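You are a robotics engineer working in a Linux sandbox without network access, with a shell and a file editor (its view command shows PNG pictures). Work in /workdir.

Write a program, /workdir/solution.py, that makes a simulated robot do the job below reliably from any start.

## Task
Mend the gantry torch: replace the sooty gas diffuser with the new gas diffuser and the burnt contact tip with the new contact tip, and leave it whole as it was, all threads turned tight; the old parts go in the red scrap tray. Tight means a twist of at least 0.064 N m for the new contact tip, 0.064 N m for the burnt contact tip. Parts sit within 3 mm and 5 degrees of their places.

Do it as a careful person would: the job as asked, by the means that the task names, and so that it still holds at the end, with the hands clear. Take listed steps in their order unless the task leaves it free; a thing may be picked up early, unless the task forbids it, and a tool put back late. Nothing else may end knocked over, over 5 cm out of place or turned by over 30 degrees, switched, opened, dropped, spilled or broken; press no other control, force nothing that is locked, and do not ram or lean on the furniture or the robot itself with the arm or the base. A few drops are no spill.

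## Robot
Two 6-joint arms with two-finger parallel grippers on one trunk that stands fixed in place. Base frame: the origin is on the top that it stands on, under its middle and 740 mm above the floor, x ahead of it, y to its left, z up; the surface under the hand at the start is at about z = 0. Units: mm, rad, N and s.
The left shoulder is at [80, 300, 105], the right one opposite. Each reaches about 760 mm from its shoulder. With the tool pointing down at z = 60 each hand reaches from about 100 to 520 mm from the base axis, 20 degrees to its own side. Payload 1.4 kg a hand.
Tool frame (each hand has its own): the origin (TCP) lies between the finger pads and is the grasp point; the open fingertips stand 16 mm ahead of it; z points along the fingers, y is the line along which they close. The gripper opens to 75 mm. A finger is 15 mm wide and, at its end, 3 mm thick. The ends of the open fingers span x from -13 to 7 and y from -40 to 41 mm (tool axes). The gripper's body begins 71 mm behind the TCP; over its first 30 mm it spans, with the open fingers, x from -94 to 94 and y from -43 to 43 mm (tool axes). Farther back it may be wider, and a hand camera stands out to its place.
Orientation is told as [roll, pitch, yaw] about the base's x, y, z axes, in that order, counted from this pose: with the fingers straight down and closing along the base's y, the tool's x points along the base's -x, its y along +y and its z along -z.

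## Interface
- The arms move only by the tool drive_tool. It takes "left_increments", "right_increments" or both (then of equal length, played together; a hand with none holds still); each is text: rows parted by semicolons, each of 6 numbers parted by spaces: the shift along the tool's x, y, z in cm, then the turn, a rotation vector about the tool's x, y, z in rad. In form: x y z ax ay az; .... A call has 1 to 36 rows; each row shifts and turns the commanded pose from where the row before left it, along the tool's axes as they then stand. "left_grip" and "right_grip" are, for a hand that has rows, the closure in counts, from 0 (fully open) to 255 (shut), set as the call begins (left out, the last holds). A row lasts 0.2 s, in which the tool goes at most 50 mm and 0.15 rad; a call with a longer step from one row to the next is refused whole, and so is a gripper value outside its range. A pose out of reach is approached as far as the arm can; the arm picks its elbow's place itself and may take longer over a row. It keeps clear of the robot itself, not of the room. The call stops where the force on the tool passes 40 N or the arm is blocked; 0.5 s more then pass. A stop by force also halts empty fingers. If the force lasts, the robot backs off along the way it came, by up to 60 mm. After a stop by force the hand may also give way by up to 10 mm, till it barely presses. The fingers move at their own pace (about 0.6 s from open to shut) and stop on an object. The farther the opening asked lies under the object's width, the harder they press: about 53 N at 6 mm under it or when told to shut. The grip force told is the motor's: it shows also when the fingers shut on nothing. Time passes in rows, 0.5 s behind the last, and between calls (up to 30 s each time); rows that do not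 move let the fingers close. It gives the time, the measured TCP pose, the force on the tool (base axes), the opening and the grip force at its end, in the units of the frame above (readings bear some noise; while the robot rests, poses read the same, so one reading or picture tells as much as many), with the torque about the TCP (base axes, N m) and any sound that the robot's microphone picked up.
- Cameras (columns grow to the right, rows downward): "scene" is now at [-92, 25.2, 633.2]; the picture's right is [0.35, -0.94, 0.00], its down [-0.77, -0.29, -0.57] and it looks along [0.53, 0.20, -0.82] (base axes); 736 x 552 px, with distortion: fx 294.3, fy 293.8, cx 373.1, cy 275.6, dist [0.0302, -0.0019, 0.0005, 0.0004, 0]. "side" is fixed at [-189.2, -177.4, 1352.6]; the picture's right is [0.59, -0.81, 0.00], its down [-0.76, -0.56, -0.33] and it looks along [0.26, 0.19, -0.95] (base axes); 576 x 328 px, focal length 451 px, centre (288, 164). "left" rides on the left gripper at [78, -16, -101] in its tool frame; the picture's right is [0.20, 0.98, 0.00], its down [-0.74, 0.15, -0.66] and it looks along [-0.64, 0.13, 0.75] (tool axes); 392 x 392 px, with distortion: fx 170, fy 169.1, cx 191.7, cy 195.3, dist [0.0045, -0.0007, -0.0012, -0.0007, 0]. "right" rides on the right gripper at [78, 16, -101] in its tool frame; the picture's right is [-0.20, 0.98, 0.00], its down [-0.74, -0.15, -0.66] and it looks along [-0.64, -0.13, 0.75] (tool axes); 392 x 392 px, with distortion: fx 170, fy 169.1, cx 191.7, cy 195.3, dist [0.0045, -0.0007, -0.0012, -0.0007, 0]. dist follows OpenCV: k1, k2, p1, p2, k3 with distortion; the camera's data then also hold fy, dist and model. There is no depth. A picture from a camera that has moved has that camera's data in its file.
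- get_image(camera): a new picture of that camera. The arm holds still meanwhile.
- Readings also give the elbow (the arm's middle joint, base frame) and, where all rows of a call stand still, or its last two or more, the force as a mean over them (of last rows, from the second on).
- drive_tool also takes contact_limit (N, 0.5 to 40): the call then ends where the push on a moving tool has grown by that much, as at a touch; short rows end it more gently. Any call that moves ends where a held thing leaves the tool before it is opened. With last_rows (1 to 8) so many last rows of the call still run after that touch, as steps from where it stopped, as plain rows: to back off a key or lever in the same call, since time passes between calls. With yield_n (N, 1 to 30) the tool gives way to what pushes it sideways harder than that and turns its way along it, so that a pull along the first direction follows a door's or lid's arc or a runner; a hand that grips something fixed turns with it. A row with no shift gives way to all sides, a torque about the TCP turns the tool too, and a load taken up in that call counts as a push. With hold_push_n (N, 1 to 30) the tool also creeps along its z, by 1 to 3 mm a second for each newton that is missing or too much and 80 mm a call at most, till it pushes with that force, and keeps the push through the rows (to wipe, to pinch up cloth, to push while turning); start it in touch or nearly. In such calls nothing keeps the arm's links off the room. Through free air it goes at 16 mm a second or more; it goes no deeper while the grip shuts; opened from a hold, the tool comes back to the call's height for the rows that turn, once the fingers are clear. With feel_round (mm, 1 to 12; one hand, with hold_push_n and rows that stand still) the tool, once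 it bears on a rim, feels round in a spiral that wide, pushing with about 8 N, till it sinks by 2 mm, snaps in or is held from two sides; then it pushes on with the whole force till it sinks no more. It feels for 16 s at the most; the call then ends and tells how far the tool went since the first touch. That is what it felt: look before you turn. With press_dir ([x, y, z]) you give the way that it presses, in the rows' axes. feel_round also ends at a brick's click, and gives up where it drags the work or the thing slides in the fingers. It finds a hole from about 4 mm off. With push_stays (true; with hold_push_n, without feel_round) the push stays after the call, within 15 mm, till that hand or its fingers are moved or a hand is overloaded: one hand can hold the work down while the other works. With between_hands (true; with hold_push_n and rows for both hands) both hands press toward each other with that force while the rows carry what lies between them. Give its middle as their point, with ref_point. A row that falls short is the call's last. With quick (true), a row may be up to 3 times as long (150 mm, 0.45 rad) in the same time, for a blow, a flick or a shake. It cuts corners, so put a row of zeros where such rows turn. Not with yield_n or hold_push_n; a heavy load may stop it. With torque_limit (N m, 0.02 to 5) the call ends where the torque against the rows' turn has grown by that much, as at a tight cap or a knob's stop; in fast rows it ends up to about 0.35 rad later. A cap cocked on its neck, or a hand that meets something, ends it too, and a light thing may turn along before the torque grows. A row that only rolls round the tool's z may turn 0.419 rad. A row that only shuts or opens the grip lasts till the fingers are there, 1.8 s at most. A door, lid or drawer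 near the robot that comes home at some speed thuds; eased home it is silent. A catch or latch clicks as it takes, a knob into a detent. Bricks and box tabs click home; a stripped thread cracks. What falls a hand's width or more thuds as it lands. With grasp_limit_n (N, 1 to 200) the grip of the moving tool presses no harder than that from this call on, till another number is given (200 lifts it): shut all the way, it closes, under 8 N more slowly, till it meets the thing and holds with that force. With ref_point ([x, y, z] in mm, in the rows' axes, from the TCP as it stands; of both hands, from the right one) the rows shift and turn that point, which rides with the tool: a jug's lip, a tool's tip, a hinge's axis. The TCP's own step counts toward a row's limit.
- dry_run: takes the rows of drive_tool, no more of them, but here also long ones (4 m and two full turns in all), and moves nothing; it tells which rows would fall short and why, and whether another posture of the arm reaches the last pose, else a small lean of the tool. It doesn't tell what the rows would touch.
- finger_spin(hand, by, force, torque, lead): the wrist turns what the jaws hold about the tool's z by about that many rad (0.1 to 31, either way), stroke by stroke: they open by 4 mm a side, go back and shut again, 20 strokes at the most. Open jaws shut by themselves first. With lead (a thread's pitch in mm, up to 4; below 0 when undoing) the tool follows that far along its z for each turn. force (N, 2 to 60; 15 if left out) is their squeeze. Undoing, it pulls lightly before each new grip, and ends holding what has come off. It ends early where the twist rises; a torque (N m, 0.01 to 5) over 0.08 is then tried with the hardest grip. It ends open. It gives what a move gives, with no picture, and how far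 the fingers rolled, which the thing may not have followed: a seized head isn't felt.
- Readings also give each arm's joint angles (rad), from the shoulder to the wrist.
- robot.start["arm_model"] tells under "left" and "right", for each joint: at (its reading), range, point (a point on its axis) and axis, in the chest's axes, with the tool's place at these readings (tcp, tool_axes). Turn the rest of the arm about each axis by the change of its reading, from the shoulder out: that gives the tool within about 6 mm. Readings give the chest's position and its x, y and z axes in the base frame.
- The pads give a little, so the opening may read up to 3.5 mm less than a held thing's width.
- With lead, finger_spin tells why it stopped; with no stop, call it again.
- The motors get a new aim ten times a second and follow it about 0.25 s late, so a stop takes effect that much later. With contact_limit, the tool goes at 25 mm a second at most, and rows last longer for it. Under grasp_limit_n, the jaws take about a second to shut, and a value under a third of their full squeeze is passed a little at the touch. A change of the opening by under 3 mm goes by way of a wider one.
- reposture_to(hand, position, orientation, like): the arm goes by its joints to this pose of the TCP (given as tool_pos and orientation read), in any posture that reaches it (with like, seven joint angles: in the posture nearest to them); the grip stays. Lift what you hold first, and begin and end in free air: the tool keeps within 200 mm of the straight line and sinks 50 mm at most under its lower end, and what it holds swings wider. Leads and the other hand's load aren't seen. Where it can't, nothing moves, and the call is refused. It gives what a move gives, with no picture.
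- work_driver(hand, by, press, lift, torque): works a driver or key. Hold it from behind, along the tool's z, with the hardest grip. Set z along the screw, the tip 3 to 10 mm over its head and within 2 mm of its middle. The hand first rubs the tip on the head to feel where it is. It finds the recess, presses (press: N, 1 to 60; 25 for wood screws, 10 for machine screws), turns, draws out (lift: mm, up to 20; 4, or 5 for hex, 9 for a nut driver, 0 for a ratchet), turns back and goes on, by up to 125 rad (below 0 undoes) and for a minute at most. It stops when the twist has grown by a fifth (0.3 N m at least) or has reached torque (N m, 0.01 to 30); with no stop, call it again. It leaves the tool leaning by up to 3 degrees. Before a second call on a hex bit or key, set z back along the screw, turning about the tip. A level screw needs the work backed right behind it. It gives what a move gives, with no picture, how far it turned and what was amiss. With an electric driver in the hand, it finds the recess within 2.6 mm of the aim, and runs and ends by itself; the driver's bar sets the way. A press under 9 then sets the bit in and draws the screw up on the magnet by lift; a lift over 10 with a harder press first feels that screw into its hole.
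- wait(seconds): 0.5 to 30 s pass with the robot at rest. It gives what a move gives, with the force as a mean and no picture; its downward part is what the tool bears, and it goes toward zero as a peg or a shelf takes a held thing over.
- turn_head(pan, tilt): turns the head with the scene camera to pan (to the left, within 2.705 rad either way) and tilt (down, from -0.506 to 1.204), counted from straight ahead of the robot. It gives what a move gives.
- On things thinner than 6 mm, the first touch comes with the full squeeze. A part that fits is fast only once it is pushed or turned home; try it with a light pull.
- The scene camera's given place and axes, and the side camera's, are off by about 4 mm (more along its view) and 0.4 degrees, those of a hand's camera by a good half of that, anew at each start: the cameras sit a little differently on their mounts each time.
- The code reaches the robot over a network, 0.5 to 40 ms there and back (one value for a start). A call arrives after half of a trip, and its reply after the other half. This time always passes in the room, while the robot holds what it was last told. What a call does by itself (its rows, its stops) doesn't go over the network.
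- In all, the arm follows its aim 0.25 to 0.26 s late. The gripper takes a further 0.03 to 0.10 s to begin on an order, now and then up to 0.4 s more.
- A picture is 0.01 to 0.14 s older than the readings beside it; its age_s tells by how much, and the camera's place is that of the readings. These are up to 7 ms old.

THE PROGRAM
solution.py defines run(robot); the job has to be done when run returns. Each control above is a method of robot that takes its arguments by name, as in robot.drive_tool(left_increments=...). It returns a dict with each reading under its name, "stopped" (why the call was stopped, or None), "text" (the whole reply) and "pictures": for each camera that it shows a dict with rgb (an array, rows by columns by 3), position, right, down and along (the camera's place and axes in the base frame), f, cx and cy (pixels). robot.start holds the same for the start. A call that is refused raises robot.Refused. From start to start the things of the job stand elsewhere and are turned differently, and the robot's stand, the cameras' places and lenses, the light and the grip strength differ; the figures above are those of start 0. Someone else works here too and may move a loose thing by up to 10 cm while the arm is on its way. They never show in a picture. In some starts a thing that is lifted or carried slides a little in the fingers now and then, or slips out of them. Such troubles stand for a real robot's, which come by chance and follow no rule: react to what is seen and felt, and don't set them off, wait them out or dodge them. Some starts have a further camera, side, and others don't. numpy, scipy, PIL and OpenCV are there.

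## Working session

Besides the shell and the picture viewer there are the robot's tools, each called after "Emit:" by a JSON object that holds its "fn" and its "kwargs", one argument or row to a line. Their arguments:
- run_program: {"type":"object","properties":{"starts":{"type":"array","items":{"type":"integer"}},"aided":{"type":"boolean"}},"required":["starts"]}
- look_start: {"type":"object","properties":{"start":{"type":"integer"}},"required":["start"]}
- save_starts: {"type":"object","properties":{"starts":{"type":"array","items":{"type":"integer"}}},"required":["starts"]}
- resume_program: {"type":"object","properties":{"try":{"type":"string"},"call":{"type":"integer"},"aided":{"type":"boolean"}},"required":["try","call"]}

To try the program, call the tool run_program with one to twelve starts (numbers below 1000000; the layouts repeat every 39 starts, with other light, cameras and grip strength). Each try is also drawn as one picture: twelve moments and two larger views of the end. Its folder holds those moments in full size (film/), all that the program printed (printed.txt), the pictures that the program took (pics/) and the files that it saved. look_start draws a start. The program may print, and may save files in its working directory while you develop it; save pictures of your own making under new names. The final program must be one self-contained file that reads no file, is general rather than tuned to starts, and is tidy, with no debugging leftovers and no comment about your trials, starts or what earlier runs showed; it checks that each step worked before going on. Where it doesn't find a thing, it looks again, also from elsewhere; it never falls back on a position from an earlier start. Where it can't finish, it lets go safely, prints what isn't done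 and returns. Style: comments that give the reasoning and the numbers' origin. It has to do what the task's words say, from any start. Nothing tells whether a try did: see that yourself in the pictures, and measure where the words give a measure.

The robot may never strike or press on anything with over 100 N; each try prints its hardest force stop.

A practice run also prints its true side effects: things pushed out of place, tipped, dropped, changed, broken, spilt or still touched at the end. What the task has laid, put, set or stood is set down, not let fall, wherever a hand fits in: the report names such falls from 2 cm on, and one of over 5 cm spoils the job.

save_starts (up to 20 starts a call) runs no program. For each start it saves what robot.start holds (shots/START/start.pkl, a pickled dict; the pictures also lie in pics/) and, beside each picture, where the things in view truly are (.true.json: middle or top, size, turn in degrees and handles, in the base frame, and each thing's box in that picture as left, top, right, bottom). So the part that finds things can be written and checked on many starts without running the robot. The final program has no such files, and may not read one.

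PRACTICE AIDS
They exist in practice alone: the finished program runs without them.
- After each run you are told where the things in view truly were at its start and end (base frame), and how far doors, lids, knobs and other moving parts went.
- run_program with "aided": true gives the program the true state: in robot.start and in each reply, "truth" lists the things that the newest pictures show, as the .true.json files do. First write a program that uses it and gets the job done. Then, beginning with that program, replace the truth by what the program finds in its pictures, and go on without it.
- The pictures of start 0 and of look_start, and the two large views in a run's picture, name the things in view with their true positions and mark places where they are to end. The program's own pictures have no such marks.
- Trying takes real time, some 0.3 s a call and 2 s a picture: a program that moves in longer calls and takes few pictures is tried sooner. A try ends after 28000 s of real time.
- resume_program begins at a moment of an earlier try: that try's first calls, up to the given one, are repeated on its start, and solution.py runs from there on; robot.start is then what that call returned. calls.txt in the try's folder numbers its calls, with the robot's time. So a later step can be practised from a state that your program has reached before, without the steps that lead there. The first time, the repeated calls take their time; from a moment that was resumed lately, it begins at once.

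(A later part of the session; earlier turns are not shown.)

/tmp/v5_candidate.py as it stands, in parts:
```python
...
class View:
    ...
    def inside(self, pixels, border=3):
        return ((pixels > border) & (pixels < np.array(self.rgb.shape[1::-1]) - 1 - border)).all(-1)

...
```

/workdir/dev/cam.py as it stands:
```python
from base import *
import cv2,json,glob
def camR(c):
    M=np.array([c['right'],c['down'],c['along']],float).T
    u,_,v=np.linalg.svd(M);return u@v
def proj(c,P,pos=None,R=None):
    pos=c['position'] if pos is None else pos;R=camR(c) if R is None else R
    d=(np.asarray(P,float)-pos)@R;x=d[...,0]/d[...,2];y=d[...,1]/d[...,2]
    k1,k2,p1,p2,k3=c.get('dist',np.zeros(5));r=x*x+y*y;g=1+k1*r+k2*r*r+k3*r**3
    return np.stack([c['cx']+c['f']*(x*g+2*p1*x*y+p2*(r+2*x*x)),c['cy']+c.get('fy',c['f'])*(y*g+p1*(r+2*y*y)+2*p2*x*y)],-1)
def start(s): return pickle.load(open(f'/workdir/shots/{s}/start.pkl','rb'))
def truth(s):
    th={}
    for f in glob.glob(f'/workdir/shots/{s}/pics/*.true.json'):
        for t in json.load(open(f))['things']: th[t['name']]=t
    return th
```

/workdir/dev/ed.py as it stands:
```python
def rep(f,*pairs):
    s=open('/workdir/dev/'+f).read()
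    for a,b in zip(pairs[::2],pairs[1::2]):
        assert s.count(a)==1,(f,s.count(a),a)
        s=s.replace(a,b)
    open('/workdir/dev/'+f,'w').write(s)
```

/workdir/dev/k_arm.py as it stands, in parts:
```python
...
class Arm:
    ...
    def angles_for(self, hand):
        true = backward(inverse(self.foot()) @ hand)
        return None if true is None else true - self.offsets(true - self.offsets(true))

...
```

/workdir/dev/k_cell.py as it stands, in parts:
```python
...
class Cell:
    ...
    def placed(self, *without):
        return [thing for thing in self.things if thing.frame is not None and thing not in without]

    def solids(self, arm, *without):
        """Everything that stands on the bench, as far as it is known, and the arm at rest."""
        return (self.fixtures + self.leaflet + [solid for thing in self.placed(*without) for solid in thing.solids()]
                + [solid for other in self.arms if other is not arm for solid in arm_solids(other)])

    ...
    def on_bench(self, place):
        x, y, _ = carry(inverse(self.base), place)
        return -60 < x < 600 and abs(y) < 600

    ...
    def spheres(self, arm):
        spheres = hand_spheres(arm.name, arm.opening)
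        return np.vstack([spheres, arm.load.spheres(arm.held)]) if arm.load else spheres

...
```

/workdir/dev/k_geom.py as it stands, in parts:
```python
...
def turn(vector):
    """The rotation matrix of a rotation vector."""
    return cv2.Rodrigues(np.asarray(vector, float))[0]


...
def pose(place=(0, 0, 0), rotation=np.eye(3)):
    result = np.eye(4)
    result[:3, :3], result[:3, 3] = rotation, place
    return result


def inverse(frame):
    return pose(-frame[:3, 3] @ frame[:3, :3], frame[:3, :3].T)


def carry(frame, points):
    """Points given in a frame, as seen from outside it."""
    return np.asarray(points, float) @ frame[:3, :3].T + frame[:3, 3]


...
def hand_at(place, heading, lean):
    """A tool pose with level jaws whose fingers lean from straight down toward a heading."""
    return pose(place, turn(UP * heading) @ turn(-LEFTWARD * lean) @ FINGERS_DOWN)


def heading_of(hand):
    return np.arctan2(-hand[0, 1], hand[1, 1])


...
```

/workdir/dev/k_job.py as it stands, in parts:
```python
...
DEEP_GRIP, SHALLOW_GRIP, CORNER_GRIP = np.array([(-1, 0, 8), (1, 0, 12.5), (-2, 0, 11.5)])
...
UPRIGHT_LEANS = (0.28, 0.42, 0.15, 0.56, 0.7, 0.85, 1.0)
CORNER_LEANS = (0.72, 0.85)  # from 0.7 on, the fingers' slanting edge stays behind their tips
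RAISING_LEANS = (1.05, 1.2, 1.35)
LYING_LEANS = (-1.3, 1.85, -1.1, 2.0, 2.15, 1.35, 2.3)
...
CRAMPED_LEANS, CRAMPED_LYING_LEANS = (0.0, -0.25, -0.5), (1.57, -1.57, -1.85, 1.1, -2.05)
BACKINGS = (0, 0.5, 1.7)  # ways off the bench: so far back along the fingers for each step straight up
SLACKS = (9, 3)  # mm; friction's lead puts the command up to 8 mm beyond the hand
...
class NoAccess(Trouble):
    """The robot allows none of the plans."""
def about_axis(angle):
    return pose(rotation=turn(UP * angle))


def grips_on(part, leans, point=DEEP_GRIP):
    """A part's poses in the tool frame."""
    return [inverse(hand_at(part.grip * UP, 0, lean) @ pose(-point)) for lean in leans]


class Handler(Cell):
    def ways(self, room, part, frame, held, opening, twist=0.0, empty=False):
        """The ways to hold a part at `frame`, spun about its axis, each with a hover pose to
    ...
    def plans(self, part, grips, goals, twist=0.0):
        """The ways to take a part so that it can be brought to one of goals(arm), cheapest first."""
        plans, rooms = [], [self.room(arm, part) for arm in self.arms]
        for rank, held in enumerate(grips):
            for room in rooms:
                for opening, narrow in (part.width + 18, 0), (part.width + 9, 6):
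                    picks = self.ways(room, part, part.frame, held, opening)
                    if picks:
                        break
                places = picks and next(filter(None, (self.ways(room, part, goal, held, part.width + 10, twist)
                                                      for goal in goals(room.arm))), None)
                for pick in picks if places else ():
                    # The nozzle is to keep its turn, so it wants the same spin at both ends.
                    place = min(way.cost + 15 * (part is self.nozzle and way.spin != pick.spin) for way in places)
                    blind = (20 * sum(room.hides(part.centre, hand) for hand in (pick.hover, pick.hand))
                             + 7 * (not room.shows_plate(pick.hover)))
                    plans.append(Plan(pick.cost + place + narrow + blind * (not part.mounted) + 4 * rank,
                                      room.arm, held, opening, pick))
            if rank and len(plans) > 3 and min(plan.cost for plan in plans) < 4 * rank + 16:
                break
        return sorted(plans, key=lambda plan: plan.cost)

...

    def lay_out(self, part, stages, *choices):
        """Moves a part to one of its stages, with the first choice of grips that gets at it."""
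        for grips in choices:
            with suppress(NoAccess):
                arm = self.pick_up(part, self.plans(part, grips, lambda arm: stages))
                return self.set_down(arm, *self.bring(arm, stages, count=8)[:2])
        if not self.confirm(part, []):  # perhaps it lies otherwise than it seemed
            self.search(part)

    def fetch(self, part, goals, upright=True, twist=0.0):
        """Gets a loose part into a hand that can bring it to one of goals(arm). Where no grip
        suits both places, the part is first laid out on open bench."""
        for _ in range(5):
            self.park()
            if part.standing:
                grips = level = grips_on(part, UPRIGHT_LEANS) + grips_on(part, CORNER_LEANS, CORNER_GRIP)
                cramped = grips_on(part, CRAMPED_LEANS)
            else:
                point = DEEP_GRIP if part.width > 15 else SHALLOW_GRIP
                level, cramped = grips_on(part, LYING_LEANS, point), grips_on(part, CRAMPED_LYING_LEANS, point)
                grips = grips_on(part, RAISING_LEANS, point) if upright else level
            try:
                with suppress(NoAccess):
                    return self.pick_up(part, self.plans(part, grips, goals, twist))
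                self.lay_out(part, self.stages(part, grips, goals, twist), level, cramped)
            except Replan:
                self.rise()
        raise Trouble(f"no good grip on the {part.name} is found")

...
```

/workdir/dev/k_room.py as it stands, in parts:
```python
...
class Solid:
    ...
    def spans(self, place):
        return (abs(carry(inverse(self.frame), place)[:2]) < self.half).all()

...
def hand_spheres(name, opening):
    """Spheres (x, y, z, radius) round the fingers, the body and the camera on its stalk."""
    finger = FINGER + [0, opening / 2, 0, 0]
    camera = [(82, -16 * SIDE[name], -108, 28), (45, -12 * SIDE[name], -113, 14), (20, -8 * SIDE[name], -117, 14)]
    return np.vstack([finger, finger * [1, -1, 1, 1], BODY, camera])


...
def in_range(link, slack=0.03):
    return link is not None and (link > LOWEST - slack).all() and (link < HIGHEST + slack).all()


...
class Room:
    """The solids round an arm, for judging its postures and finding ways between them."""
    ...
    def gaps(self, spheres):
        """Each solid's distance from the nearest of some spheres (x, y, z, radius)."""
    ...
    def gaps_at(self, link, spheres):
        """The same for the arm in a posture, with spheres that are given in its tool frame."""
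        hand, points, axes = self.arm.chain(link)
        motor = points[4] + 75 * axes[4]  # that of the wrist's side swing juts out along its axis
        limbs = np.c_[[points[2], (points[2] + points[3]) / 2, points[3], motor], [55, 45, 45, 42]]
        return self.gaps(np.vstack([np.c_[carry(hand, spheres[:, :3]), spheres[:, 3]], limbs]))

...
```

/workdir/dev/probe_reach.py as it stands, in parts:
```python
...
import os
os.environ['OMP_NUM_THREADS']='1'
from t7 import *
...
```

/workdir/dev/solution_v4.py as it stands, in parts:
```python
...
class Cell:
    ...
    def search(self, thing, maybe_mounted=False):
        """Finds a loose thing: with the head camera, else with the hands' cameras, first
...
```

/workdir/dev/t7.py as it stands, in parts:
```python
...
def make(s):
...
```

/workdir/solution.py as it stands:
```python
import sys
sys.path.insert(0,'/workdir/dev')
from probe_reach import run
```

```bash
cd /workdir && cp dev/solution_v4.py solution.py; cat runs/058_start16[01]/log.txt | sort -t'c' -k1,1 | awk '{print}' | python3 -c "
import sys,re
L=sys.stdin.read().splitlines()
L.sort(key=lambda l:int(re.search(r'rc(\d+)',l).group(1)))
print('\n'.join(l.replace('new ','').replace('gas ','').replace('contact ','') for l in L))"
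```

```text
28 tip up [ 112 -264] rc63 gap7 [3, 3, 0] 12 NONE 6s
23 tip up [ 126 -282] rc68 gap11 [1, 1, 2] 8 NONE 5s
31 diffuser up [ 134 -276] rc78 gap17 [2, 2, 4] 9 r-29/-0.50/63 8s
5 tip up [ 126 -251] rc82 gap21 [2, 2, 6] 9 r-29/-0.50/46 7s
28 diffuser up [ 142 -274] rc86 gap25 [2, 2, 7] 9 r-29/-0.50/37 5s
16 diffuser up [ 142 -264] rc89 gap28 [2, 2, 3] 9 r-29/-0.25/36 6s
23 tip up [ 138 -257] rc89 gap32 [10] 2 l-119/0.85/53 1s
1 diffuser up [ 130 -244] rc90 gap21 [10] 2 l-150/0.85/69 1s
4 diffuser up [ 149 -311] rc90 gap29 [0, 0, 7] 1 r-59/-0.25/44 3s
1 diffuser up [ 124 -234] rc91 gap15 [11] 20 l-150/0.72/104 7s
14 tip up [ 116 -219] rc98 gap12 [18, 11, 11] 59 r0/-0.25/18 18s
12 tip up [ 137 -362] rc99 gap32 [1, 1, 10] 7 r45/-0.50/43 4s
17 diffuser up [ 158 -283] rc100 gap39 [6] 7 l-119/0.85/67 3s
14 tip up [ 116 -213] rc103 gap12 [29] 8 l-150/0.85/42 3s
14 diffuser up [ 163 -295] rc103 gap42 [8] 13 l-119/0.85/87 4s
16 diffuser up [ 164 -318] rc106 gap45 [21, 21, 15] 85 r-75/-0.25/17 22s
30 diffuser up [ 164 -281] rc106 gap45 [24] 16 r-29/0.15/60 4s
12 tip up [ 139 -372] rc107 gap34 [20, 20, 17] 83 r45/-0.50/29 16s
16 tip up [ 164 -271] rc107 gap51 [27] 25 l-90/0.85/70 6s
1 diffuser up [ 134 -220] rc108 gap25 [36] 6 l-150/0.70/55 4s
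14 diffuser up [ 167 -285] rc108 gap47 [24] 2 l-119/0.85/62 2s
14 tip up [ 110 -203] rc109 gap6 [44] 10 l-150/0.85/41 3s
23 tip up [ 157 -248] rc109 gap52 [16] 1 l-105/0.85/39 1s
31 diffuser up [ 140 -225] rc109 gap31 [25] 2 l-135/0.70/39 1s
32 diffuser up [ 164 -267] rc109 gap48 [34] 2 l-119/0.85/51 2s
28 tip up [ 111 -202] rc110 gap6 [45] 12 l-150/0.85/46 6s
11 diffuser up [140 220] rc113 gap31 [36] 1 l0/0.15/37 2s
31 diffuser up [ 134 -213] rc113 gap25 [34] 3 l-135/0.70/37 2s
5 tip up [ 161 -248] rc113 gap56 [32] 2 r-14/0.15/39 1s
1 diffuser up [ 173 -310] rc114 gap53 [33] 10 r-45/0.15/57 3s
17 diffuser up [ 171 -272] rc114 gap53 [33] 2 r-29/0.15/43 2s
28 diffuser up [ 170 -269] rc114 gap53 [30] 1 r-29/0.15/33 1s
28 tip up [  59 -184] rc115 gap7 [37, 25, 20] 164 NONE 52s
5 tip up [ 171 -267] rc116 gap47 [30] 1 r-29/0.15/33 1s
8 diffuser up [ 163 -247] rc116 gap54 [49] 2 l-119/0.70/41 1s
12 diffuser up [  59 -182] rc117 gap4 [9, 5, 10] 48 NONE 22s
11 diffuser up [124 200] rc118 gap15 [45] 10 l-14/0.15/38 3s
16 tip up [ 172 -262] rc118 gap62 [29] 1 r-29/0.15/23 0s
28 tip up [  85 -184] rc118 gap7 [28, 28, 21] 152 r59/-0.25/46 42s
33 tip up [  11 -191] rc118 gap4 [32, 28, 15] 147 r165/-0.25/50 47s
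7 tip up [ 177 -285] rc118 gap62 [40] 1 r-45/0.15/32 1s
28 tip up [ 107 -189] rc119 gap4 [32] 49 r29/0.15/50 13s
17 diffuser up [ 178 -280] rc120 gap59 [37] 1 r75/0.15/34 1s
33 tip up [   1 -194] rc120 gap13 [31, 17, 12] 115 r-180/-0.00/28 36s
14 diffuser up [ 165 -238] rc121 gap56 [44] 1 r119/0.28/31 1s
9 diffuser up [ 142 -210] rc121 gap33 [46] 1 r0/0.15/24 1s
28 tip up [  79 -178] rc123 gap12 [28, 17, 22] 128 r59/-0.25/32 40s
7 tip up [ 121 -192] rc123 gap16 [33] 1 r14/0.15/22 1s
14 tip up [ 122 -192] rc124 gap17 [35] 2 r14/0.15/22 2s
11 diffuser up [146 209] rc125 gap29 [35] 1 l0/0.15/23 1s
14 tip up [ 108 -184] rc125 gap10 [34] 52 r29/0.15/40 14s
30 diffuser up [ 147 -210] rc125 gap38 [46] 1 r0/0.15/24 1s
9 diffuser up [  99 -180] rc125 gap6 [13, 10, 18] 49 r29/-0.25/8 17s
23 tip up [ 175 -248] rc126 gap69 [28] 1 r105/0.42/29 1s
7 tip up [ 150 -212] rc126 gap46 [22] 1 r0/0.28/18 1s
7 tip up [ 162 -227] rc126 gap58 [29] 1 r-14/0.15/18 0s
0 diffuser up [ 180 -258] rc127 gap66 [18] 1 r105/0.28/23 1s
28 diffuser up [ 133 -194] rc127 gap5 [9] 1 r14/0.28/38 1s
33 diffuser up [  78 -173] rc127 gap13 [29, 18, 22] 109 r59/-0.25/25 35s
5 tip up [ 174 -243] rc127 gap59 [17] 1 r119/0.28/19 0s
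17 diffuser up [ 181 -259] rc128 gap67 [29] 1 r105/0.28/22 1s
7 tip up [ 153 -212] rc128 gap49 [24] 1 r0/0.28/16 2s
14 tip up [ 166 -227] rc129 gap62 [18] 1 r-14/0.28/16 1s
26 diffuser up [ 170 -233] rc129 gap61 [30] 1 r119/0.28/20 0s
0 diffuser up [ 189 -275] rc131 gap70 [18] 1 r105/0.28/19 1s
14 diffuser up [ 189 -274] rc131 gap70 [18] 1 r105/0.28/19 0s
30 tip up [ 159 -213] rc131 gap54 [25] 1 r-14/0.28/15 0s
23 tip up [ 181 -245] rc132 gap76 [9] 1 r105/0.42/22 1s
31 diffuser up [ 190 -277] rc132 gap71 [18] 1 r90/0.28/18 0s
5 tip up [ 179 -242] rc132 gap58 [17] 1 r105/0.28/15 0s
2 diffuser up [ 139 -192] rc133 gap30 [30] 1 r0/0.28/17 1s
25 diffuser up [   6 -177] rc133 gap13 [18, 18, 19] 84 r165/-0.25/28 26s
28 diffuser up [ 170 -225] rc133 gap29 [18] 1 r119/0.28/17 2s
33 diffuser up [ 170 -225] rc133 gap14 [39] 1 r-14/0.28/24 1s
12 diffuser up [  33 -167] rc134 gap19 [18, 18, 23] 99 r165/-0.25/13 29s
17 diffuser up [ 193 -315] rc134 gap73 [18] 1 r75/0.28/16 0s
28 tip up [  74 -165] rc134 gap25 [18, 18, 32] 77 r45/-0.25/5 20s
36 tip up [ 165 -215] rc134 gap60 [23] 1 r-14/0.28/12 0s
4 diffuser up [ 193 -295] rc134 gap73 [18] 1 r90/0.28/17 0s
6 tip up [ 184 -248] rc134 gap78 [18] 1 r-29/0.28/12 0s
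6 tip up [ 190 -268] rc134 gap77 [20] 1 r-29/0.28/12 1s
0 diffuser up [ 188 -257] rc135 gap74 [18] 1 r105/0.28/16 0s
17 tip up [ 155 -204] rc135 gap50 [27] 1 r0/0.28/11 0s
28 tip up [ 185 -248] rc135 gap79 [18] 1 r-29/0.28/12 0s
28 diffuser up [ 187 -253] rc135 gap61 [18] 1 r-29/0.28/15 1s
14 diffuser up [ 196 -293] rc136 gap75 [18] 1 r90/0.28/15 0s
20 diffuser up [ 183 -242] rc136 gap71 [18] 1 r-29/0.28/15 0s
17 diffuser up [ 176 -226] rc137 gap66 [19] 1 r-14/0.28/14 0s
31 diffuser up [ 196 -286] rc137 gap76 [18] 1 r75/0.28/15 0s
12 diffuser up [  34 -163] rc138 gap23 [18, 18, 25] 118 r59/-0.25/40 36s
27 tip up [ 172 -218] rc138 gap67 [22] 1 r-14/0.28/11 0s
4 diffuser up [ 149 -405] rc138 gap40 [18] 1 r14/0.28/15 0s
6 tip up [ 186 -243] rc138 gap75 [18] 1 r-29/0.28/11 0s
8 diffuser up [ 151 -196] rc138 gap42 [26] 1 r0/0.28/14 1s
27 tip up [ 151 -194] rc139 gap47 [25] 1 r0/0.28/10 1s
31 diffuser up [ 152 -195] rc139 gap43 [26] 1 r0/0.28/14 0s
25 tip up [ 197 -274] rc140 gap83 [18] 1 r75/0.28/11 0s
33 tip up [  82 -161] rc140 gap29 [22] 41 l-119/0.42/48 9s
33 tip up [ -27 -189] rc140 gap43 [13] 1 r75/0.28/10 0s
33 diffuser up [ 149 -192] rc140 gap40 [29] 1 r0/0.28/14 0s
38 diffuser up [ 63 159] rc140 gap27 [20, 20, 29] 85 l-45/-0.25/7 24s
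9 diffuser up [ 131 -178] rc140 gap26 [35] 1 r14/0.28/14 1s
17 tip up [ 178 -222] rc141 gap73 [22] 1 r-14/0.28/10 1s
26 diffuser up [ 186 -236] rc141 gap77 [19] 1 r90/0.28/14 0s
31 diffuser up [ 200 -285] rc141 gap80 [18] 1 r75/0.28/14 0s
14 tip up [ 159 -198] rc142 gap55 [28] 1 r0/0.28/10 1s
17 diffuser up [ 197 -262] rc142 gap77 [20] 1 r75/0.28/14 1s
22 tip up [ 117 -169] rc142 gap27 [31] 1 r14/0.28/11 0s
6 tip up [ 196 -260] rc142 gap85 [20] 1 r-29/0.28/10 1s
11 diffuser up [106 164] rc143 gap23 [27] 9 r119/0.42/19 3s
11 diffuser up [136 178] rc143 gap31 [37] 1 l-14/0.28/14 0s
16 diffuser up [ 127 -173] rc143 gap14 [18] 10 l-59/0.42/48 2s
30 tip up [ 157 -195] rc143 gap53 [28] 1 r0/0.28/10 0s
30 tip up [ 188 -236] rc143 gap68 [20] 1 r-29/0.28/10 0s
0 diffuser up [ 159 -196] rc144 gap50 [28] 1 r0/0.28/14 0s
14 diffuser up [ 201 -327] rc144 gap83 [19] 1 r59/0.28/14 1s
25 diffuser up [ 131 -174] rc144 gap29 [28] 1 r14/0.28/13 0s
26 diffuser up [ 184 -227] rc144 gap75 [21] 1 r90/0.28/14 0s
30 tip up [ 187 -232] rc144 gap66 [20] 1 r-14/0.28/10 0s
38 diffuser up [ 61 155] rc144 gap31 [22] 44 r105/0.42/69 10s
4 tip lying [ 169 -205] rc144 gap49 [0, 0, 0] 0 NONE 3s
12 tip up [ 202 -328] rc145 gap37 [20] 1 r59/0.28/11 0s
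2 diffuser up [ 176 -213] rc145 gap67 [23] 1 r-14/0.28/14 1s
20 diffuser up [ 188 -231] rc145 gap60 [21] 1 r-14/0.28/13 0s
21 diffuser up [116 166] rc145 gap25 [32] 9 l-29/0.28/20 2s
30 tip up [ 161 -195] rc145 gap57 [28] 1 r0/0.28/10 1s
38 diffuser up [ 31 157] rc145 gap29 [20, 20, 24] 101 l-45/-0.25/8 24s
9 diffuser up [ 155 -189] rc145 gap46 [36] 1 r0/0.28/13 1s
0 diffuser up [ 186 -226] rc146 gap77 [22] 1 r90/0.28/14 0s
14 tip up [ 183 -220] rc146 gap79 [24] 1 r-14/0.28/10 0s
4 diffuser up [ 206 -292] rc146 gap81 [20] 1 r75/0.28/14 0s
4 diffuser up [ 206 -305] rc146 gap79 [20] 1 r59/0.28/14 1s
21 diffuser up [ 94 156] rc147 gap30 [27] 16 l-29/0.28/13 3s
26 diffuser up [ 162 -193] rc147 gap53 [34] 1 r0/0.28/13 1s
5 tip up [ 117 -163] rc147 gap13 [24] 1 r14/0.28/11 1s
11 diffuser up [165 195] rc148 gap10 [16] 1 l0/0.28/13 1s
12 tip up [ 192 -367] rc148 gap47 [20] 1 r29/0.28/11 1s
4 tip lying [ 184 -219] rc148 gap42 [0, 0, 0] 0 NONE 3s
14 tip up [ 151 -181] rc149 gap48 [36] 1 r0/0.28/10 1s
22 tip up [  48 -151] rc149 gap40 [22] 18 r14/0.28/13 3s
28 tip up [ 190 -228] rc149 gap60 [22] 1 r-14/0.28/10 0s
31 diffuser up [ 164 -192] rc149 gap55 [33] 1 r0/0.28/13 1s
38 diffuser up [ 48 150] rc149 gap36 [23] 30 l165/0.42/29 5s
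6 tip up [ 197 -242] rc149 gap68 [18] 1 r-29/0.28/10 0s
6 tip up [ 208 -285] rc149 gap85 [19] 1 r75/0.28/11 1s
27 tip up [ 228 -315] rc169 gap61 [23] 1 r45/0.28/10 1s
21 diffuser up [124 122] rc189 gap69 [52] 1 r90/0.28/11 1s
4 diffuser up [ 186 -452] rc198 gap89 [28] 1 r14/0.28/13 0s
5 diffuser up [  53 -100] rc199 gap50 [45] 1 l-150/0.28/22 1s
24 diffuser up [ 214 -169] rc201 gap82 [45] 1 r14/0.28/12 1s
13 diffuser up [136 112] rc203 gap82 [54] 1 r90/0.28/11 0s
9 tip up [ 245 -211] rc205 gap43 [34] 1 r0/0.28/9 1s
7 diffuser up [ 210 -153] rc210 gap23 [40] 1 r119/0.28/14 1s
29 tip up [216 137] rc225 gap14 [48] 1 l-59/0.28/9 1s
38 diffuser up [162  81] rc241 gap13 [57] 1 r135/0.28/13 1s
7 tip up [ 265 -174] rc241 gap44 [36] 1 r29/0.28/8 1s
32 tip up [164  72] rc250 gap66 [57] 1 r75/0.28/8 1s
22 tip up [110 -50] rc254 gap63 [45] 1 r75/0.28/9 2s
13 diffuser up [208  91] rc255 gap17 [56] 1 l-45/0.28/11 1s
26 tip up [ 289 -184] rc256 gap25 [31] 1 r29/0.28/9 1s
15 diffuser up [100 -43] rc260 gap46 [52] 1 r75/0.28/20 2s
35 diffuser up [ 320 -263] rc263 gap41 [24] 1 r14/0.28/11 1s
15 diffuser up [ 80 -36] rc264 gap25 [47] 1 r150/0.70/39 1s
22 diffuser up [183 -65] rc265 gap61 [57] 1 r59/0.28/11 1s
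15 tip up [ 326 -195] rc286 gap13 [29] 1 r59/0.28/9 1s
9 diffuser up [130 -21] rc287 gap68 [45] 1 l-75/0.28/11 1s
31 tip up [221  56] rc292 gap8 [34] 1 l-165/0.28/12 1s
24 diffuser up [220 -44] rc301 gap5 [19] 1 r165/0.28/16 0s
0 tip up [232 -51] rc302 gap67 [52] 1 l-45/0.28/9 1s
26 tip up [ 332 -168] rc302 gap41 [29] 1 r29/0.28/8 0s
38 tip up [145   5] rc306 gap37 [43] 1 l-75/0.28/8 1s
13 tip up [ 372 -229] rc320 gap3 [11] 1 r0/0.56/36 1s
32 tip up [217   1] rc337 gap12 [59] 1 r59/0.28/8 1s
34 tip up [354 105] rc352 gap22 [30] 1 l-75/0.28/10 0s
20 tip up [343 -82] rc357 gap13 [34] 1 r14/0.28/9 0s
0 tip up [341 -70] rc362 gap41 [43] 1 r45/0.28/9 0s
34 diffuser up [ 402 -162] rc368 gap30 [19] 1 r29/0.28/13 0s
26 tip up [361 -72] rc377 gap32 [41] 1 r29/0.28/8 0s
0 tip up [357 -66] rc378 gap31 [40] 1 r75/0.28/10 0s
21 tip up [389 -94] rc387 gap21 [14] 1 r29/0.42/14 0s
0 tip up [361 -16] rc413 gap23 [27] 1 r75/0.28/11 0s
3 diffuser up [ 445 -149] rc414 gap51 [12] 1 r90/0.42/25 1s
```

```bash
cd /workdir/dev && cat > t37.py <<'EOF'
from t7 import *
j=make(4)
for p in j.old_tip,j.old_diffuser,j.nozzle:p.frame=None;p.mounted=False
j.new_diffuser.mounted=True;j.new_diffuser.frame=j.new_diffuser.home
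p=j.new_tip;p.frame=pose((carry(j.base,(169,-205,0))-p.centre)*FLAT)@p.frame;print(p.centre,p.frame[:3,2])
for a in j.arms:
  room=j.room(a,p)
  for lean in sorted(LYING_LEANS+CRAMPED_LYING_LEANS+RAISING_LEANS):
    held=grips_on(p,[lean],SHALLOW_GRIP)[0]
    for spin in HEADINGS:
        h=p.frame@about_axis(spin)@inverse(held)
        if abs(h[2,1])>.12 or h[2,2]>0:continue
        l=a.angles_for(h);g=room.gaps_at(l,hand_spheres(a.name,20)) if l is not None else [0]
        print(a.name,lean,'h%d'%np.degrees(heading_of(h)),None if l is None else np.round(l,2).tolist(),in_range(l,0),np.argmin(g),'%.1f'%np.min(g),len(j.ways(room,p,p.frame,held,20)))
EOF
python3 t37.py
```

```text
[-111.   -65.     5.5] [-0.8 -0.6  0. ]
right -2.05 h33 [0.66, 0.3, 2.13, 1.18, 0.03, -0.06] True 6 -26.1 0
right -1.85 h33 [0.67, 0.09, 2.27, 1.06, 0.02, -0.07] True 9 -11.4 0
right -1.57 h33 [0.69, -0.22, 2.46, 0.9, -0.0, -0.09] True 15 -6.8 0
right -1.3 h33 [0.72, -0.56, 2.64, 0.79, -0.03, -0.12] True 15 -30.8 0
right -1.1 h33 [0.76, -0.84, 2.77, 0.75, -0.08, -0.15] True 15 -41.2 0
right 1.05 h-146 [1.37, -1.48, 2.98, 1.25, -0.36, 2.43] False 3 -63.1 0
right 1.1 h-146 [1.22, -1.42, 2.96, 1.21, -0.27, 2.57] False 3 -50.9 0
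right 1.2 h-146 [1.02, -1.25, 2.91, 1.14, -0.15, 2.74] False 15 -39.4 0
right 1.35 h-146 [0.87, -1.0, 2.83, 1.1, -0.06, 2.87] False 15 -28.5 0
right 1.35 h-146 [0.87, -1.0, 2.83, 1.1, -0.06, 2.87] False 15 -28.5 0
right 1.57 h-146 [0.77, -0.67, 2.7, 1.12, -0.0, 2.97] False 15 -8.6 0
right 1.85 h-146 [0.71, -0.31, 2.51, 1.22, 0.03, 3.03] False 24 -21.3 0
right 2.0 h-146 [0.69, -0.13, 2.41, 1.3, 0.04, 3.05] False 24 -29.9 0
right 2.15 h-146 [0.68, 0.04, 2.3, 1.38, 0.05, 3.07] False 6 -30.9 0
right 2.3 h-146 [0.67, 0.2, 2.2, 1.47, 0.05, 3.08] False 5 -23.7 0
left -2.05 h33 [-1.12, 0.93, 1.07, 1.07, -0.47, 1.73] True 6 -26.1 0
left -1.85 h33 [-1.18, 0.94, 0.95, 1.19, -0.27, 1.78] True 9 -11.4 0
left -1.57 h33 [-1.27, 1.06, 0.66, 1.42, 0.0, 1.86] True 25 -22.4 0
left -1.3 h33 None False 0 0.0 0
left -1.1 h33 None False 0 0.0 0
left 1.05 h-146 None False 0 0.0 0
left 1.1 h-146 None False 0 0.0 0
left 1.2 h-146 None False 0 0.0 0
left 1.35 h-146 None False 0 0.0 0
left 1.35 h-146 None False 0 0.0 0
left 1.57 h-146 None False 0 0.0 0
left 1.85 h-146 [-1.34, 1.12, 0.52, 1.4, -0.26, -1.19] False 27 -12.0 0
left 2.0 h-146 [-1.29, 1.0, 0.76, 1.24, -0.41, -1.23] True 9 -14.5 0
left 2.15 h-146 [-1.24, 0.93, 0.91, 1.13, -0.56, -1.26] True 6 -16.6 0
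left 2.3 h-146 [-1.19, 0.9, 1.03, 1.03, -0.71, -1.29] True 4 -25.6 0
```

```bash
cd /workdir/dev && sed -n 20,155p k_geom.py && grep -n "class Part" -A60 k_find.py | head -130
```

```text
def norm(v):
    return np.linalg.norm(v, axis=-1)


def unit(v):
    return v / (norm(v)[..., None] + 1e-12)


def dot(a, b):
    return np.sum(a * b, axis=-1)


def turn(vector):
    """The rotation matrix of a rotation vector."""
    return cv2.Rodrigues(np.asarray(vector, float))[0]


def turn_of(matrix):
    return Rotation.from_matrix(matrix).as_rotvec()


def pose(place=(0, 0, 0), rotation=np.eye(3)):
    result = np.eye(4)
    result[:3, :3], result[:3, 3] = rotation, place
    return result


def inverse(frame):
    return pose(-frame[:3, 3] @ frame[:3, :3], frame[:3, :3].T)


def carry(frame, points):
    """Points given in a frame, as seen from outside it."""
    return np.asarray(points, float) @ frame[:3, :3].T + frame[:3, 3]


def nudge(step):
    """The pose of a step of six numbers: a shift and a rotation vector."""
    return pose(step[:3], turn(step[3:]))


def step_of(frame):
    return np.r_[frame[:3, 3], turn_of(frame[:3, :3])]


def raised(frame, height):
    return pose(UP * height) @ frame


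def spun(frame, centre, angle):
    """A frame turned about the vertical through a point."""
    return pose(centre) @ pose(rotation=turn(UP * angle)) @ pose(-np.asarray(centre)) @ frame


def along(place, axis):
    """The pose of a round part from its foot and its axis."""
    swing = np.cross(UP, axis)
    swing = unit(swing) if norm(swing) > 1e-6 else AHEAD
    return pose(place, turn(swing * np.arccos(np.clip(axis[2], -1, 1))))


def blend(start, end, share):
    step = step_of(inverse(start) @ end)
    return start @ nudge(step * share)


def wrapped(angle, period=2 * np.pi):
    return (angle + period / 2) % period - period / 2


FINGERS_DOWN = np.diag([-1.0, 1.0, -1.0])


def hand_at(place, heading, lean):
    """A tool pose with level jaws whose fingers lean from straight down toward a heading."""
    return pose(place, turn(UP * heading) @ turn(-LEFTWARD * lean) @ FINGERS_DOWN)


def heading_of(hand):
    return np.arctan2(-hand[0, 1], hand[1, 1])


# ---------------------------------------------------------------------------
# The arms' kinematics; lengths from the robot's arm_model. Joints: base yaw,
# shoulder, elbow, wrist pitch, wrist side swing, roll.
# ---------------------------------------------------------------------------

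SIDE = {"left": 1, "right": -1}
UPPER_ARM, FOREARM, FOREARM_BEND = 264.0, np.hypot(245, 60), np.arctan2(60, 245)
WRIST_LINK = 74.0
WRIST_TO_TCP = np.array([-44, 0, -166.3])
LINKS = [(0, 0, 0), (20, 0, 0), (0, 0, UPPER_ARM), (245, 0, 60), (0, 0, -WRIST_LINK), (0, 0, 0)]
JOINT_AXES = [UP, LEFTWARD, LEFTWARD, LEFTWARD, AHEAD, UP]
JOINT_ZERO = np.array([0, 0, np.pi / 2, np.pi / 2, 0, 0])


def forward(angles):
    """Tool pose, and a point and the axis of each joint, from the arm's shoulder."""
    place, rotation, points, axes = np.zeros(3), np.eye(3), [], []
    for link, axis, angle in zip(LINKS, JOINT_AXES, angles - JOINT_ZERO):
        place = place + rotation @ link
        points.append(place)
        axes.append(rotation @ axis)
        rotation = rotation @ turn(axis * angle)
    tool = pose(place + rotation @ WRIST_TO_TCP, rotation @ FINGERS_DOWN)
    return tool, np.array(points), np.array(axes)


def backward(tool):
    """The elbow-up joint angles of a tool pose; None where it is too far."""
    flange = tool[:3, :3] @ FINGERS_DOWN
    wrist = tool[:3, 3] - flange @ WRIST_TO_TCP
    yaw = np.arctan2(wrist[1], wrist[0])
    local = turn(-UP * yaw) @ flange
    pitch = np.arctan2(local[0, 2], local[2, 2])
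    out = np.hypot(wrist[0], wrist[1]) - LINKS[1][0] + WRIST_LINK * np.sin(pitch)
    high = wrist[2] + WRIST_LINK * np.cos(pitch)
    cosine = (out**2 + high**2 - UPPER_ARM**2 - FOREARM**2) / (2 * UPPER_ARM * FOREARM)
    if abs(cosine) > 1:
        return None
    bend = np.arccos(cosine)
    shoulder = np.arctan2(out, high) - np.arctan2(FOREARM * np.sin(bend), UPPER_ARM + FOREARM * cosine)
    elbow = bend + FOREARM_BEND
    return np.array([yaw, shoulder, elbow, pitch + np.pi - shoulder - elbow,
                     -np.arcsin(local[1, 2]), np.arctan2(local[1, 0], local[1, 1])])


def weight_torques(angles):
    """Roughly what the arm's weight puts on each joint (N m). Only its course matters:
    how far it bends each joint is measured."""
    tool, points, axes = forward(angles)
    centres = [(points[1] + points[2]) / 2, (points[2] + points[3]) / 2,
               (points[3] + points[4]) / 2, points[4], points[4] + 70 * tool[:3, 2]]
    masses = np.array([1.5, 1.0, 0.45, 0.4, 0.7])
    borne = masses * (np.arange(6)[:, None] <= np.arange(1, 6))
    moments = borne @ centres - borne.sum(1)[:, None] * points
194:class Part(Thing):
195-    """A round part of the torch: its (height, radius) profile, the height of its foot when
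196-    it is home, the height on it and the width where the fingers hold it, and how far above
197-    home it rests before it is screwed or pressed on."""
198-
199-    def __init__(self, name, tone, profile, seat, grip, width, play):
200-        self.profile, self.seat, self.grip, self.width, self.play = profile, seat, grip, width, play
201-        self.length, self.radius = np.max(profile, 0)
202-        rings = [circle(z * UP, r)[0] for z, r in profile]
203-        lying = pose((0, 0, width / 2), turn(LEFTWARD * np.pi / 2))
204-        super().__init__(name, tone, [np.vstack(pair) for pair in zip(rings, rings[1:]) if np.ptp(np.vstack(pair)[:, 2])],
205-                         [pose()] + [spun(lying, np.zeros(3), a) for a in np.radians(np.arange(0, 360, 10))])
206-
207-    @property
208-    def home(self):
209-        return pose(self.seat * UP)
210-
211-    @property
212-    def standing(self):
213-        return self.frame[2, 2] > 0.7
214-
215-    def solids(self):
216-        return [Solid(self.frame, 0, self.length, radius=self.radius)]
217-
218-    def fit_outline(self, view, arm, frame, spread):
219-        """Fits the outline, but for what the hand hides. `spread` is the doubt of a step about
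220-        the gripped point. Gives the new frame and the number of edges that agree."""
221-        into_hand, centre = inverse(arm.hand), pose(self.grip * UP)
222-        top = self.length - 0.5 if self.blank else np.inf  # a pale rim's inner edge would be taken for its outer
223-
224-        def edges(moved, reach):
225-            points, found, normals = turned_edges(view, moved @ inverse(centre), reach, self.profile,
226-                                                  lambda p: in_hand(carry(into_hand, p), arm.opening, 0.3), top)
227-            return points - self.grip * UP, found, normals
228-
229-        step, _, agreeing = match(view, edges, frame @ centre, np.diag(np.r_[spread, 1e-4] ** 2), (8, 6, 4, 3, 2.5), blur=0.7)
230-        return frame @ centre @ nudge(step) @ inverse(centre), agreeing
231-
232-    def spheres(self, frame):
233-        """Spheres along the part and round its rim; a little slim, as it may begin in touch."""
234-        radius = self.width / 2 - 1
235-        core = [(0, 0, z, radius) for z in np.linspace(radius + 1, self.length - radius, int(self.length / radius))]
236-        rim = np.c_[circle(2 * UP, self.profile[0][1] - 2)[0], np.ones(12)]
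237-        spheres = np.vstack([core, rim])
238-        return np.c_[carry(frame, spheres[:, :3]), spheres[:, 3]]
239-
240-
241-class BrightTip(Part):
242-    """The new tip. Its upper flat may mirror the ceiling; only light pixels count as that, or
243-    the blurred rim would hide the shoulder that tells its ends apart. Where it mirrors the blue
244-    plate it is nearly black; so near the plate, black counts as well if it joins on to copper."""
245-
246-    def likeness(self, view, shown):
247-        shades = _, coolness, lightness = tones(view)
248-        own = with_gleam(np.maximum(self.tone(*shades), mirroring(*shades) * ramp(lightness, -0.1, 0.05)), shades, 3)
249-        near = (painted(view, [Solid(PLATE.frame, 0, 36, PLATE.half, 6).outline()])
250-                * clear_of(view, [solid.outline() for solid in BLACK_NECK]))
251-        both = np.maximum(own, near * ramp(lightness, -0.6, -0.9) * ramp(coolness, 1.2, 0.9))
252-        count, labels = cv2.connectedComponents(cv2.morphologyEx(np.uint8(both * shown > 0.5), cv2.MORPH_OPEN, disc(1)))
253-        coppery = np.bincount(labels.ravel(), own.ravel(), count) > 0.25 * np.bincount(labels.ravel(), None, count)
254-        return np.where(coppery[labels], both, own)
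```

```bash
cd /workdir/dev && cat > t38.py <<'EOF'
import os
os.environ['OMP_NUM_THREADS']='1'
from t7 import *
from collections import Counter
rng=np.random.default_rng(int(sys.argv[1]));C=Counter();t0=time.time()
def G(part,leans,point,skews=(0,)):
    return [inverse(pose(part.grip*UP,turn(AHEAD*k))@hand_at((0,0,0),0,l)@pose(-point)) for l in leans for k in skews]
while time.time()-t0<100:
    s=int(rng.integers(39));j=make(s)
    for p in j.old_tip,j.old_diffuser,j.nozzle:p.frame=None;p.mounted=False
    p=(j.new_tip,j.new_diffuser,j.nozzle)[rng.integers(3)];p.frame=None
    c=turn(UP*rng.uniform(0,6.3))[:,0]*200*np.sqrt(rng.random())
    f=p.postures[1+rng.integers(36)];f=pose((c-carry(f,p.middle))*FLAT+UP*PLATE_TOP*PLATE.spans(c))@f
    room=Room(j.arms[0],[PLATE]+j.fixtures+j.leaflet+[x for t in j.placed(p) for x in t.solids()])
    g=room.gaps(p.spheres(f));
    if g[0]<0 or g[1:].min()<1 or not j.on_bench(c):continue
    p.frame=f;pt=DEEP_GRIP if p.width>15 else SHALLOW_GRIP
    def ok(grips,ops):return any(j.ways(j.room(a,p),p,p.frame,h,p.width+o) for h in grips for a in j.arms for o in ops)
    r='level' if ok(G(p,LYING_LEANS,pt),(9,)) else 'cramped' if ok(G(p,CRAMPED_LYING_LEANS,pt),(9,)) else 'skew.5' if ok(G(p,(-1.3,1.85),pt,(.5,-.5)),(22,)) else 'skew.8' if ok(G(p,(-1.3,1.85),pt,(.8,-.8)),(30,)) else 'skew+' if ok(G(p,(-1.0,2.15,1.57,-1.57),pt,(.5,-.5,.8,-.8)),(30,)) else 'none'
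    C[p.name[-6:],bool(PLATE.spans(c)),r]+=1
    if r=='none':print(s,p.name,c,'yaw%d'%np.degrees(np.arctan2(f[1,2],f[0,2])),'gap%d'%g[1:].min(),g[1:].argmin()+1)
for k in sorted(C):print(k,C[k])
EOF
python3 t38.py 1 > /tmp/a.txt & python3 t38.py 2 > /tmp/b.txt; wait; tail -32 /tmp/a.txt; head -60 /tmp/b.txt
```

```text
('ct tip', False, 'none') 19
('ct tip', False, 'skew+') 15
('ct tip', False, 'skew.5') 9
('ct tip', False, 'skew.8') 5
('ct tip', True, 'cramped') 8
('ct tip', True, 'level') 60
('ct tip', True, 'none') 22
('ct tip', True, 'skew+') 6
('ct tip', True, 'skew.5') 2
('ct tip', True, 'skew.8') 3
('ffuser', False, 'cramped') 20
('ffuser', False, 'level') 690
('ffuser', False, 'none') 39
('ffuser', False, 'skew+') 24
('ffuser', False, 'skew.5') 20
('ffuser', False, 'skew.8') 7
('ffuser', True, 'cramped') 9
('ffuser', True, 'level') 45
('ffuser', True, 'none') 17
('ffuser', True, 'skew+') 13
('ffuser', True, 'skew.8') 1
('nozzle', False, 'cramped') 4
('nozzle', False, 'level') 496
('nozzle', False, 'none') 9
('nozzle', False, 'skew+') 8
('nozzle', False, 'skew.5') 10
('nozzle', False, 'skew.8') 8
('nozzle', True, 'cramped') 4
('nozzle', True, 'level') 10
('nozzle', True, 'none') 2
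('nozzle', True, 'skew+') 7
('nozzle', True, 'skew.8') 1
34 new contact tip [-26.1 160.1   0. ] yaw110 gap2 5
23 nozzle [  5.1 191.4   0. ] yaw-19 gap9 5
27 new gas diffuser [-59.6 -16.6   0. ] yaw-90 gap40 2
27 nozzle [ -57.6 -161.6    0. ] yaw-109 gap1 21
7 new gas diffuser [110.9 123.2   0. ] yaw-30 gap11 15
17 new contact tip [ 63.2 106.    0. ] yaw70 gap4 15
24 new gas diffuser [-56.1  69.    0. ] yaw-10 gap22 4
38 new gas diffuser [-62.9  44.    0. ] yaw80 gap41 4
33 new contact tip [ 25.  -12.2   0. ] yaw0 gap5 2
22 new gas diffuser [ 121.2 -140.6    0. ] yaw140 gap1 15
28 new gas diffuser [-61.5   6.6   0. ] yaw100 gap40 2
22 nozzle [29. 19.  0.] yaw90 gap4 2
0 new contact tip [ 82.9 152.3   0. ] yaw-80 gap6 15
16 new contact tip [ -93.3 -132.8    0. ] yaw-170 gap7 12
24 new gas diffuser [ 33.9 -14.2   0. ] yaw-30 gap14 2
38 new gas diffuser [ 40.1 119.8   0. ] yaw90 gap6 4
17 new contact tip [ 37.7 -28.1   0. ] yaw180 gap10 15
33 new contact tip [-18.2  48.9   0. ] yaw-90 gap6 1
7 nozzle [61.2 40.8  0. ] yaw-100 gap30 4
18 new gas diffuser [  9.  185.1   0. ] yaw10 gap9 5
25 new contact tip [43.1 99.   0. ] yaw90 gap13 4
32 nozzle [-63.9 128.2   0. ] yaw80 gap26 4
33 new gas diffuser [80.2  6.   0. ] yaw-30 gap6 15
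34 new gas diffuser [-40.1  90.9   0. ] yaw110 gap3 4
16 nozzle [ 44.5 -52.4   0. ] yaw-170 gap35 2
32 new gas diffuser [   3.5 -185.6    0. ] yaw80 gap1 20
17 new contact tip [ 33.7 158.9   0. ] yaw-69 gap11 5
30 new contact tip [-25.1  50.4   0. ] yaw140 gap1 1
29 new contact tip [ 52.3 -46.8   0. ] yaw50 gap8 15
1 new contact tip [ -39.5 -154.9    0. ] yaw-100 gap2 21
6 new contact tip [111.9 -71.7   0. ] yaw170 gap17 15
33 new gas diffuser [-30.5 141.3   0. ] yaw70 gap5 4
4 nozzle [61.5 71.8  0. ] yaw100 gap5 15
25 new contact tip [-26.1  69.4   0. ] yaw119 gap1 4
11 new contact tip [-26.6  47.    0. ] yaw80 gap9 4
22 new gas diffuser [ 37.2 102.5   0. ] yaw-80 gap1 4
4 new contact tip [22.8 24.1  0. ] yaw-90 gap10 1
17 new gas diffuser [ 156.2 -119.3    0. ] yaw10 gap18 15
29 new gas diffuser [111.7 112.2   0. ] yaw70 gap5 15
0 new gas diffuser [ 16.  -15.2   0. ] yaw100 gap1 2
16 new gas diffuser [-105.5 -138.3    0. ] yaw170 gap6 12
5 nozzle [117.4 -50.6   0. ] yaw-80 gap5 15
17 new gas diffuser [-16.7 -53.3   0. ] yaw-10 gap27 21
6 new contact tip [-26.1 -50.8   0. ] yaw0 gap38 2
8 new contact tip [55.8 62.3  0. ] yaw-109 gap30 4
3 new gas diffuser [ 69.7 -31.8   0. ] yaw80 gap2 15
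33 new gas diffuser [-114.    33.9    0. ] yaw-120 gap2 8
16 new contact tip [ 34.1 110.3   0. ] yaw-100 gap1 4
10 nozzle [-30.6   8.1   0. ] yaw100 gap3 2
5 new gas diffuser [118.2 118.5   0. ] yaw130 gap2 15
18 new gas diffuser [-17.1 -50.    0. ] yaw-170 gap30 2
2 new gas diffuser [ 149.2 -103.2    0. ] yaw59 gap4 15
27 nozzle [-63.5  -8.8   0. ] yaw80 gap35 1
17 new contact tip [  94.1 -109.4    0. ] yaw170 gap15 15
28 new gas diffuser [-165.  -105.7    0. ] yaw20 gap4 14
23 nozzle [-79.7 150.1   0. ] yaw119 gap15 11
5 new gas diffuser [-135.2   85.5    0. ] yaw-40 gap6 8
2 new gas diffuser [ 28.3 168.2   0. ] yaw-59 gap4 5
26 nozzle [ 80.1 -47.1   0. ] yaw-160 gap13 15
18 nozzle [31.2 43.8  0. ] yaw80 gap2 4
```

```bash
cd /workdir/dev && cat > e.py <<'EOF'
from ed import rep
rep('k_job.py',
'''def grips_on(part, leans, point=DEEP_GRIP):
    """A part's poses in the tool frame."""
    return [inverse(hand_at(part.grip * UP, 0, lean) @ pose(-point)) for lean in leans]
''','''def grips_on(part, leans, point=DEEP_GRIP, skews=(0.0,)):
    """A part's poses in the tool frame."""
    return [inverse(pose(part.grip * UP, turn(AHEAD * skew)) @ hand_at(np.zeros(3), 0, lean) @ pose(-point))
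            for lean in leans for skew in skews]
''',
'''BACKINGS = ''','''SKEWS = (0.55, -0.55)  # where there is no room along a lying part, jaws set askew turn it as they shut
BACKINGS = ''',
'''            for room in rooms:
                for opening, narrow in (part.width + 18, 0), (part.width + 9, 6):
''','''            span = part.width + 34 * abs(held[1, 2])  # askew, the fingers' edges need more room
            for room in rooms:
                for opening, narrow in (span + 18, 0), (span + 9, 6):
''',
'''    def lay_out(self, part, stages, *choices):''','''    def lay_out(self, part, stages, choices):''',
'''                grips = level = grips_on(part, UPRIGHT_LEANS) + grips_on(part, CORNER_LEANS, CORNER_GRIP)
                cramped = grips_on(part, CRAMPED_LEANS)
''','''                grips = grips_on(part, UPRIGHT_LEANS) + grips_on(part, CORNER_LEANS, CORNER_GRIP)
                choices = [grips, grips_on(part, CRAMPED_LEANS)]
''',
'''                level, cramped = grips_on(part, LYING_LEANS, point), grips_on(part, CRAMPED_LYING_LEANS, point)
                grips = grips_on(part, RAISING_LEANS, point) if upright else level
''','''                choices = [grips_on(part, LYING_LEANS, point), grips_on(part, CRAMPED_LYING_LEANS, point),
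                           grips_on(part, LYING_LEANS + CRAMPED_LYING_LEANS, point, SKEWS)]
                grips = grips_on(part, RAISING_LEANS, point) if upright else choices[0]
''',
'''twist), level, cramped)''','''twist), choices)''')
EOF
python3 e.py; sed -i "s/else 'skew.5' if .* else 'none'/else 'skew' if ok(grips_on(p,LYING_LEANS+CRAMPED_LYING_LEANS,pt,SKEWS),(27,)) else 'none'/; s/<100/<40/" t38.py; python3 t38.py 1 | grep '^(' 
cat > probe_skew.py <<'EOF'
# development only: forces the last choice of grips (cramped or askew) for each new part, once
from wrap import *
import wrap
def run(robot):
    done=set();lay=Handler.lay_out;pick=Handler.pick_up;inside=[]
    def lay_out(j,p,stages,choices):
        if p.name not in done:choices=choices[-1:] if not p.standing else [choices[-1][1+(p is j.new_tip):]]
        inside.append(1)
        try:lay(j,p,stages,choices);done.add(p.name)
        finally:inside.pop()
    def pick_up(j,p,plans):
        if p.name not in done and not inside:raise NoAccess('forced')
        return pick(j,p,plans)
    Handler.lay_out=lay_out;Handler.pick_up=pick_up
    wrap.run(robot)
EOF
printf "import sys\nsys.path.insert(0,'/workdir/dev')\nfrom probe_skew import run\n" > ../solution.py
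```

```text
('ct tip', False, 'cramped') 5
('ct tip', False, 'level') 223
('ct tip', False, 'none') 9
('ct tip', False, 'skew') 4
('ct tip', True, 'cramped') 2
('ct tip', True, 'level') 23
('ct tip', True, 'none') 12
('ct tip', True, 'skew') 4
('ffuser', False, 'cramped') 7
('ffuser', False, 'level') 273
('ffuser', False, 'none') 18
('ffuser', False, 'skew') 16
('ffuser', True, 'cramped') 4
('ffuser', True, 'level') 22
('ffuser', True, 'none') 11
('ffuser', True, 'skew') 1
('nozzle', False, 'cramped') 2
('nozzle', False, 'level') 210
('nozzle', False, 'none') 5
('nozzle', False, 'skew') 8
('nozzle', True, 'cramped') 2
('nozzle', True, 'level') 3
('nozzle', True, 'none') 2
('nozzle', True, 'skew') 4
```

Emit:
{"fn": "run_program", "kwargs": {
  "starts": [160,157,164,166],
  "aided": true
}}

```text
start 160: the simulator could not run this start; take another

start 157: the simulator could not run this start; take another

start 164: the simulator could not run this start; take another

start 166: the simulator could not run this start; take another
```

```bash
cd /workdir; ls -la runs | tail -8; ls -la runs/059* 2>/dev/null | head -30; df -h /workdir /tmp; free -m; cat solution.py; cd dev && python3 -c "import probe_skew; print('import ok')"; ps aux --sort=-%cpu | head -8
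```

```text
drwxr-xr-x   4 agent agent  4096 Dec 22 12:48 056_start165
drwxr-xr-x   4 agent agent  4096 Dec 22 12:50 056_start166
drwxr-xr-x   4 agent agent  4096 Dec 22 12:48 056_start167
drwxr-xr-x   4 agent agent  4096 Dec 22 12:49 056_start196
drwxr-xr-x   4 agent agent  4096 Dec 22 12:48 056_start203
drwxr-xr-x   4 agent agent  4096 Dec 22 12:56 057_start160
drwxr-xr-x   4 agent agent  4096 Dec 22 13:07 058_start160
drwxr-xr-x   4 agent agent  4096 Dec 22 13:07 058_start161
Filesystem      Size  Used Avail Use% Mounted on
/dev/vda        252G  6.7G   75G   9% /
/dev/vda        252G  6.7G   75G   9% /
               total        used        free      shared  buff/cache   available
Mem:            3984         324        3316          13         574        3660
Swap:              0           0           0
import sys
sys.path.insert(0,'/workdir/dev')
from probe_skew import run
import ok
USER       PID %CPU %MEM    VSZ   RSS TTY      STAT START   TIME COMMAND
root         1  0.6  0.3  66208 13600 ?        S<Ll 12:21   0:20 /process_api --firecracker-init --addr 0.0.0.0:2024 --max-ws-buffer-size 32768 --block-local-connections --log-vsock-port 5002 --control-vsock-port 5001 --listen-vsock-port 2024 --tcp-readiness-only --auth-required
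root       402  0.3  0.0      0     0 ?        I    12:21   0:09 [kdamond.0]
root      2569  0.0  0.0      0     0 ?        I    12:33   0:00 [kworker/0:2-virtio_vsock]
root      2651  0.0  0.0      0     0 ?        I    12:46   0:00 [kworker/1:2-virtio_vsock]
root        43  0.0  0.0      0     0 ?        SN   12:21   0:00 [khugepaged]
root        15  0.0  0.0      0     0 ?        I    12:21   0:00 [rcu_preempt]
```

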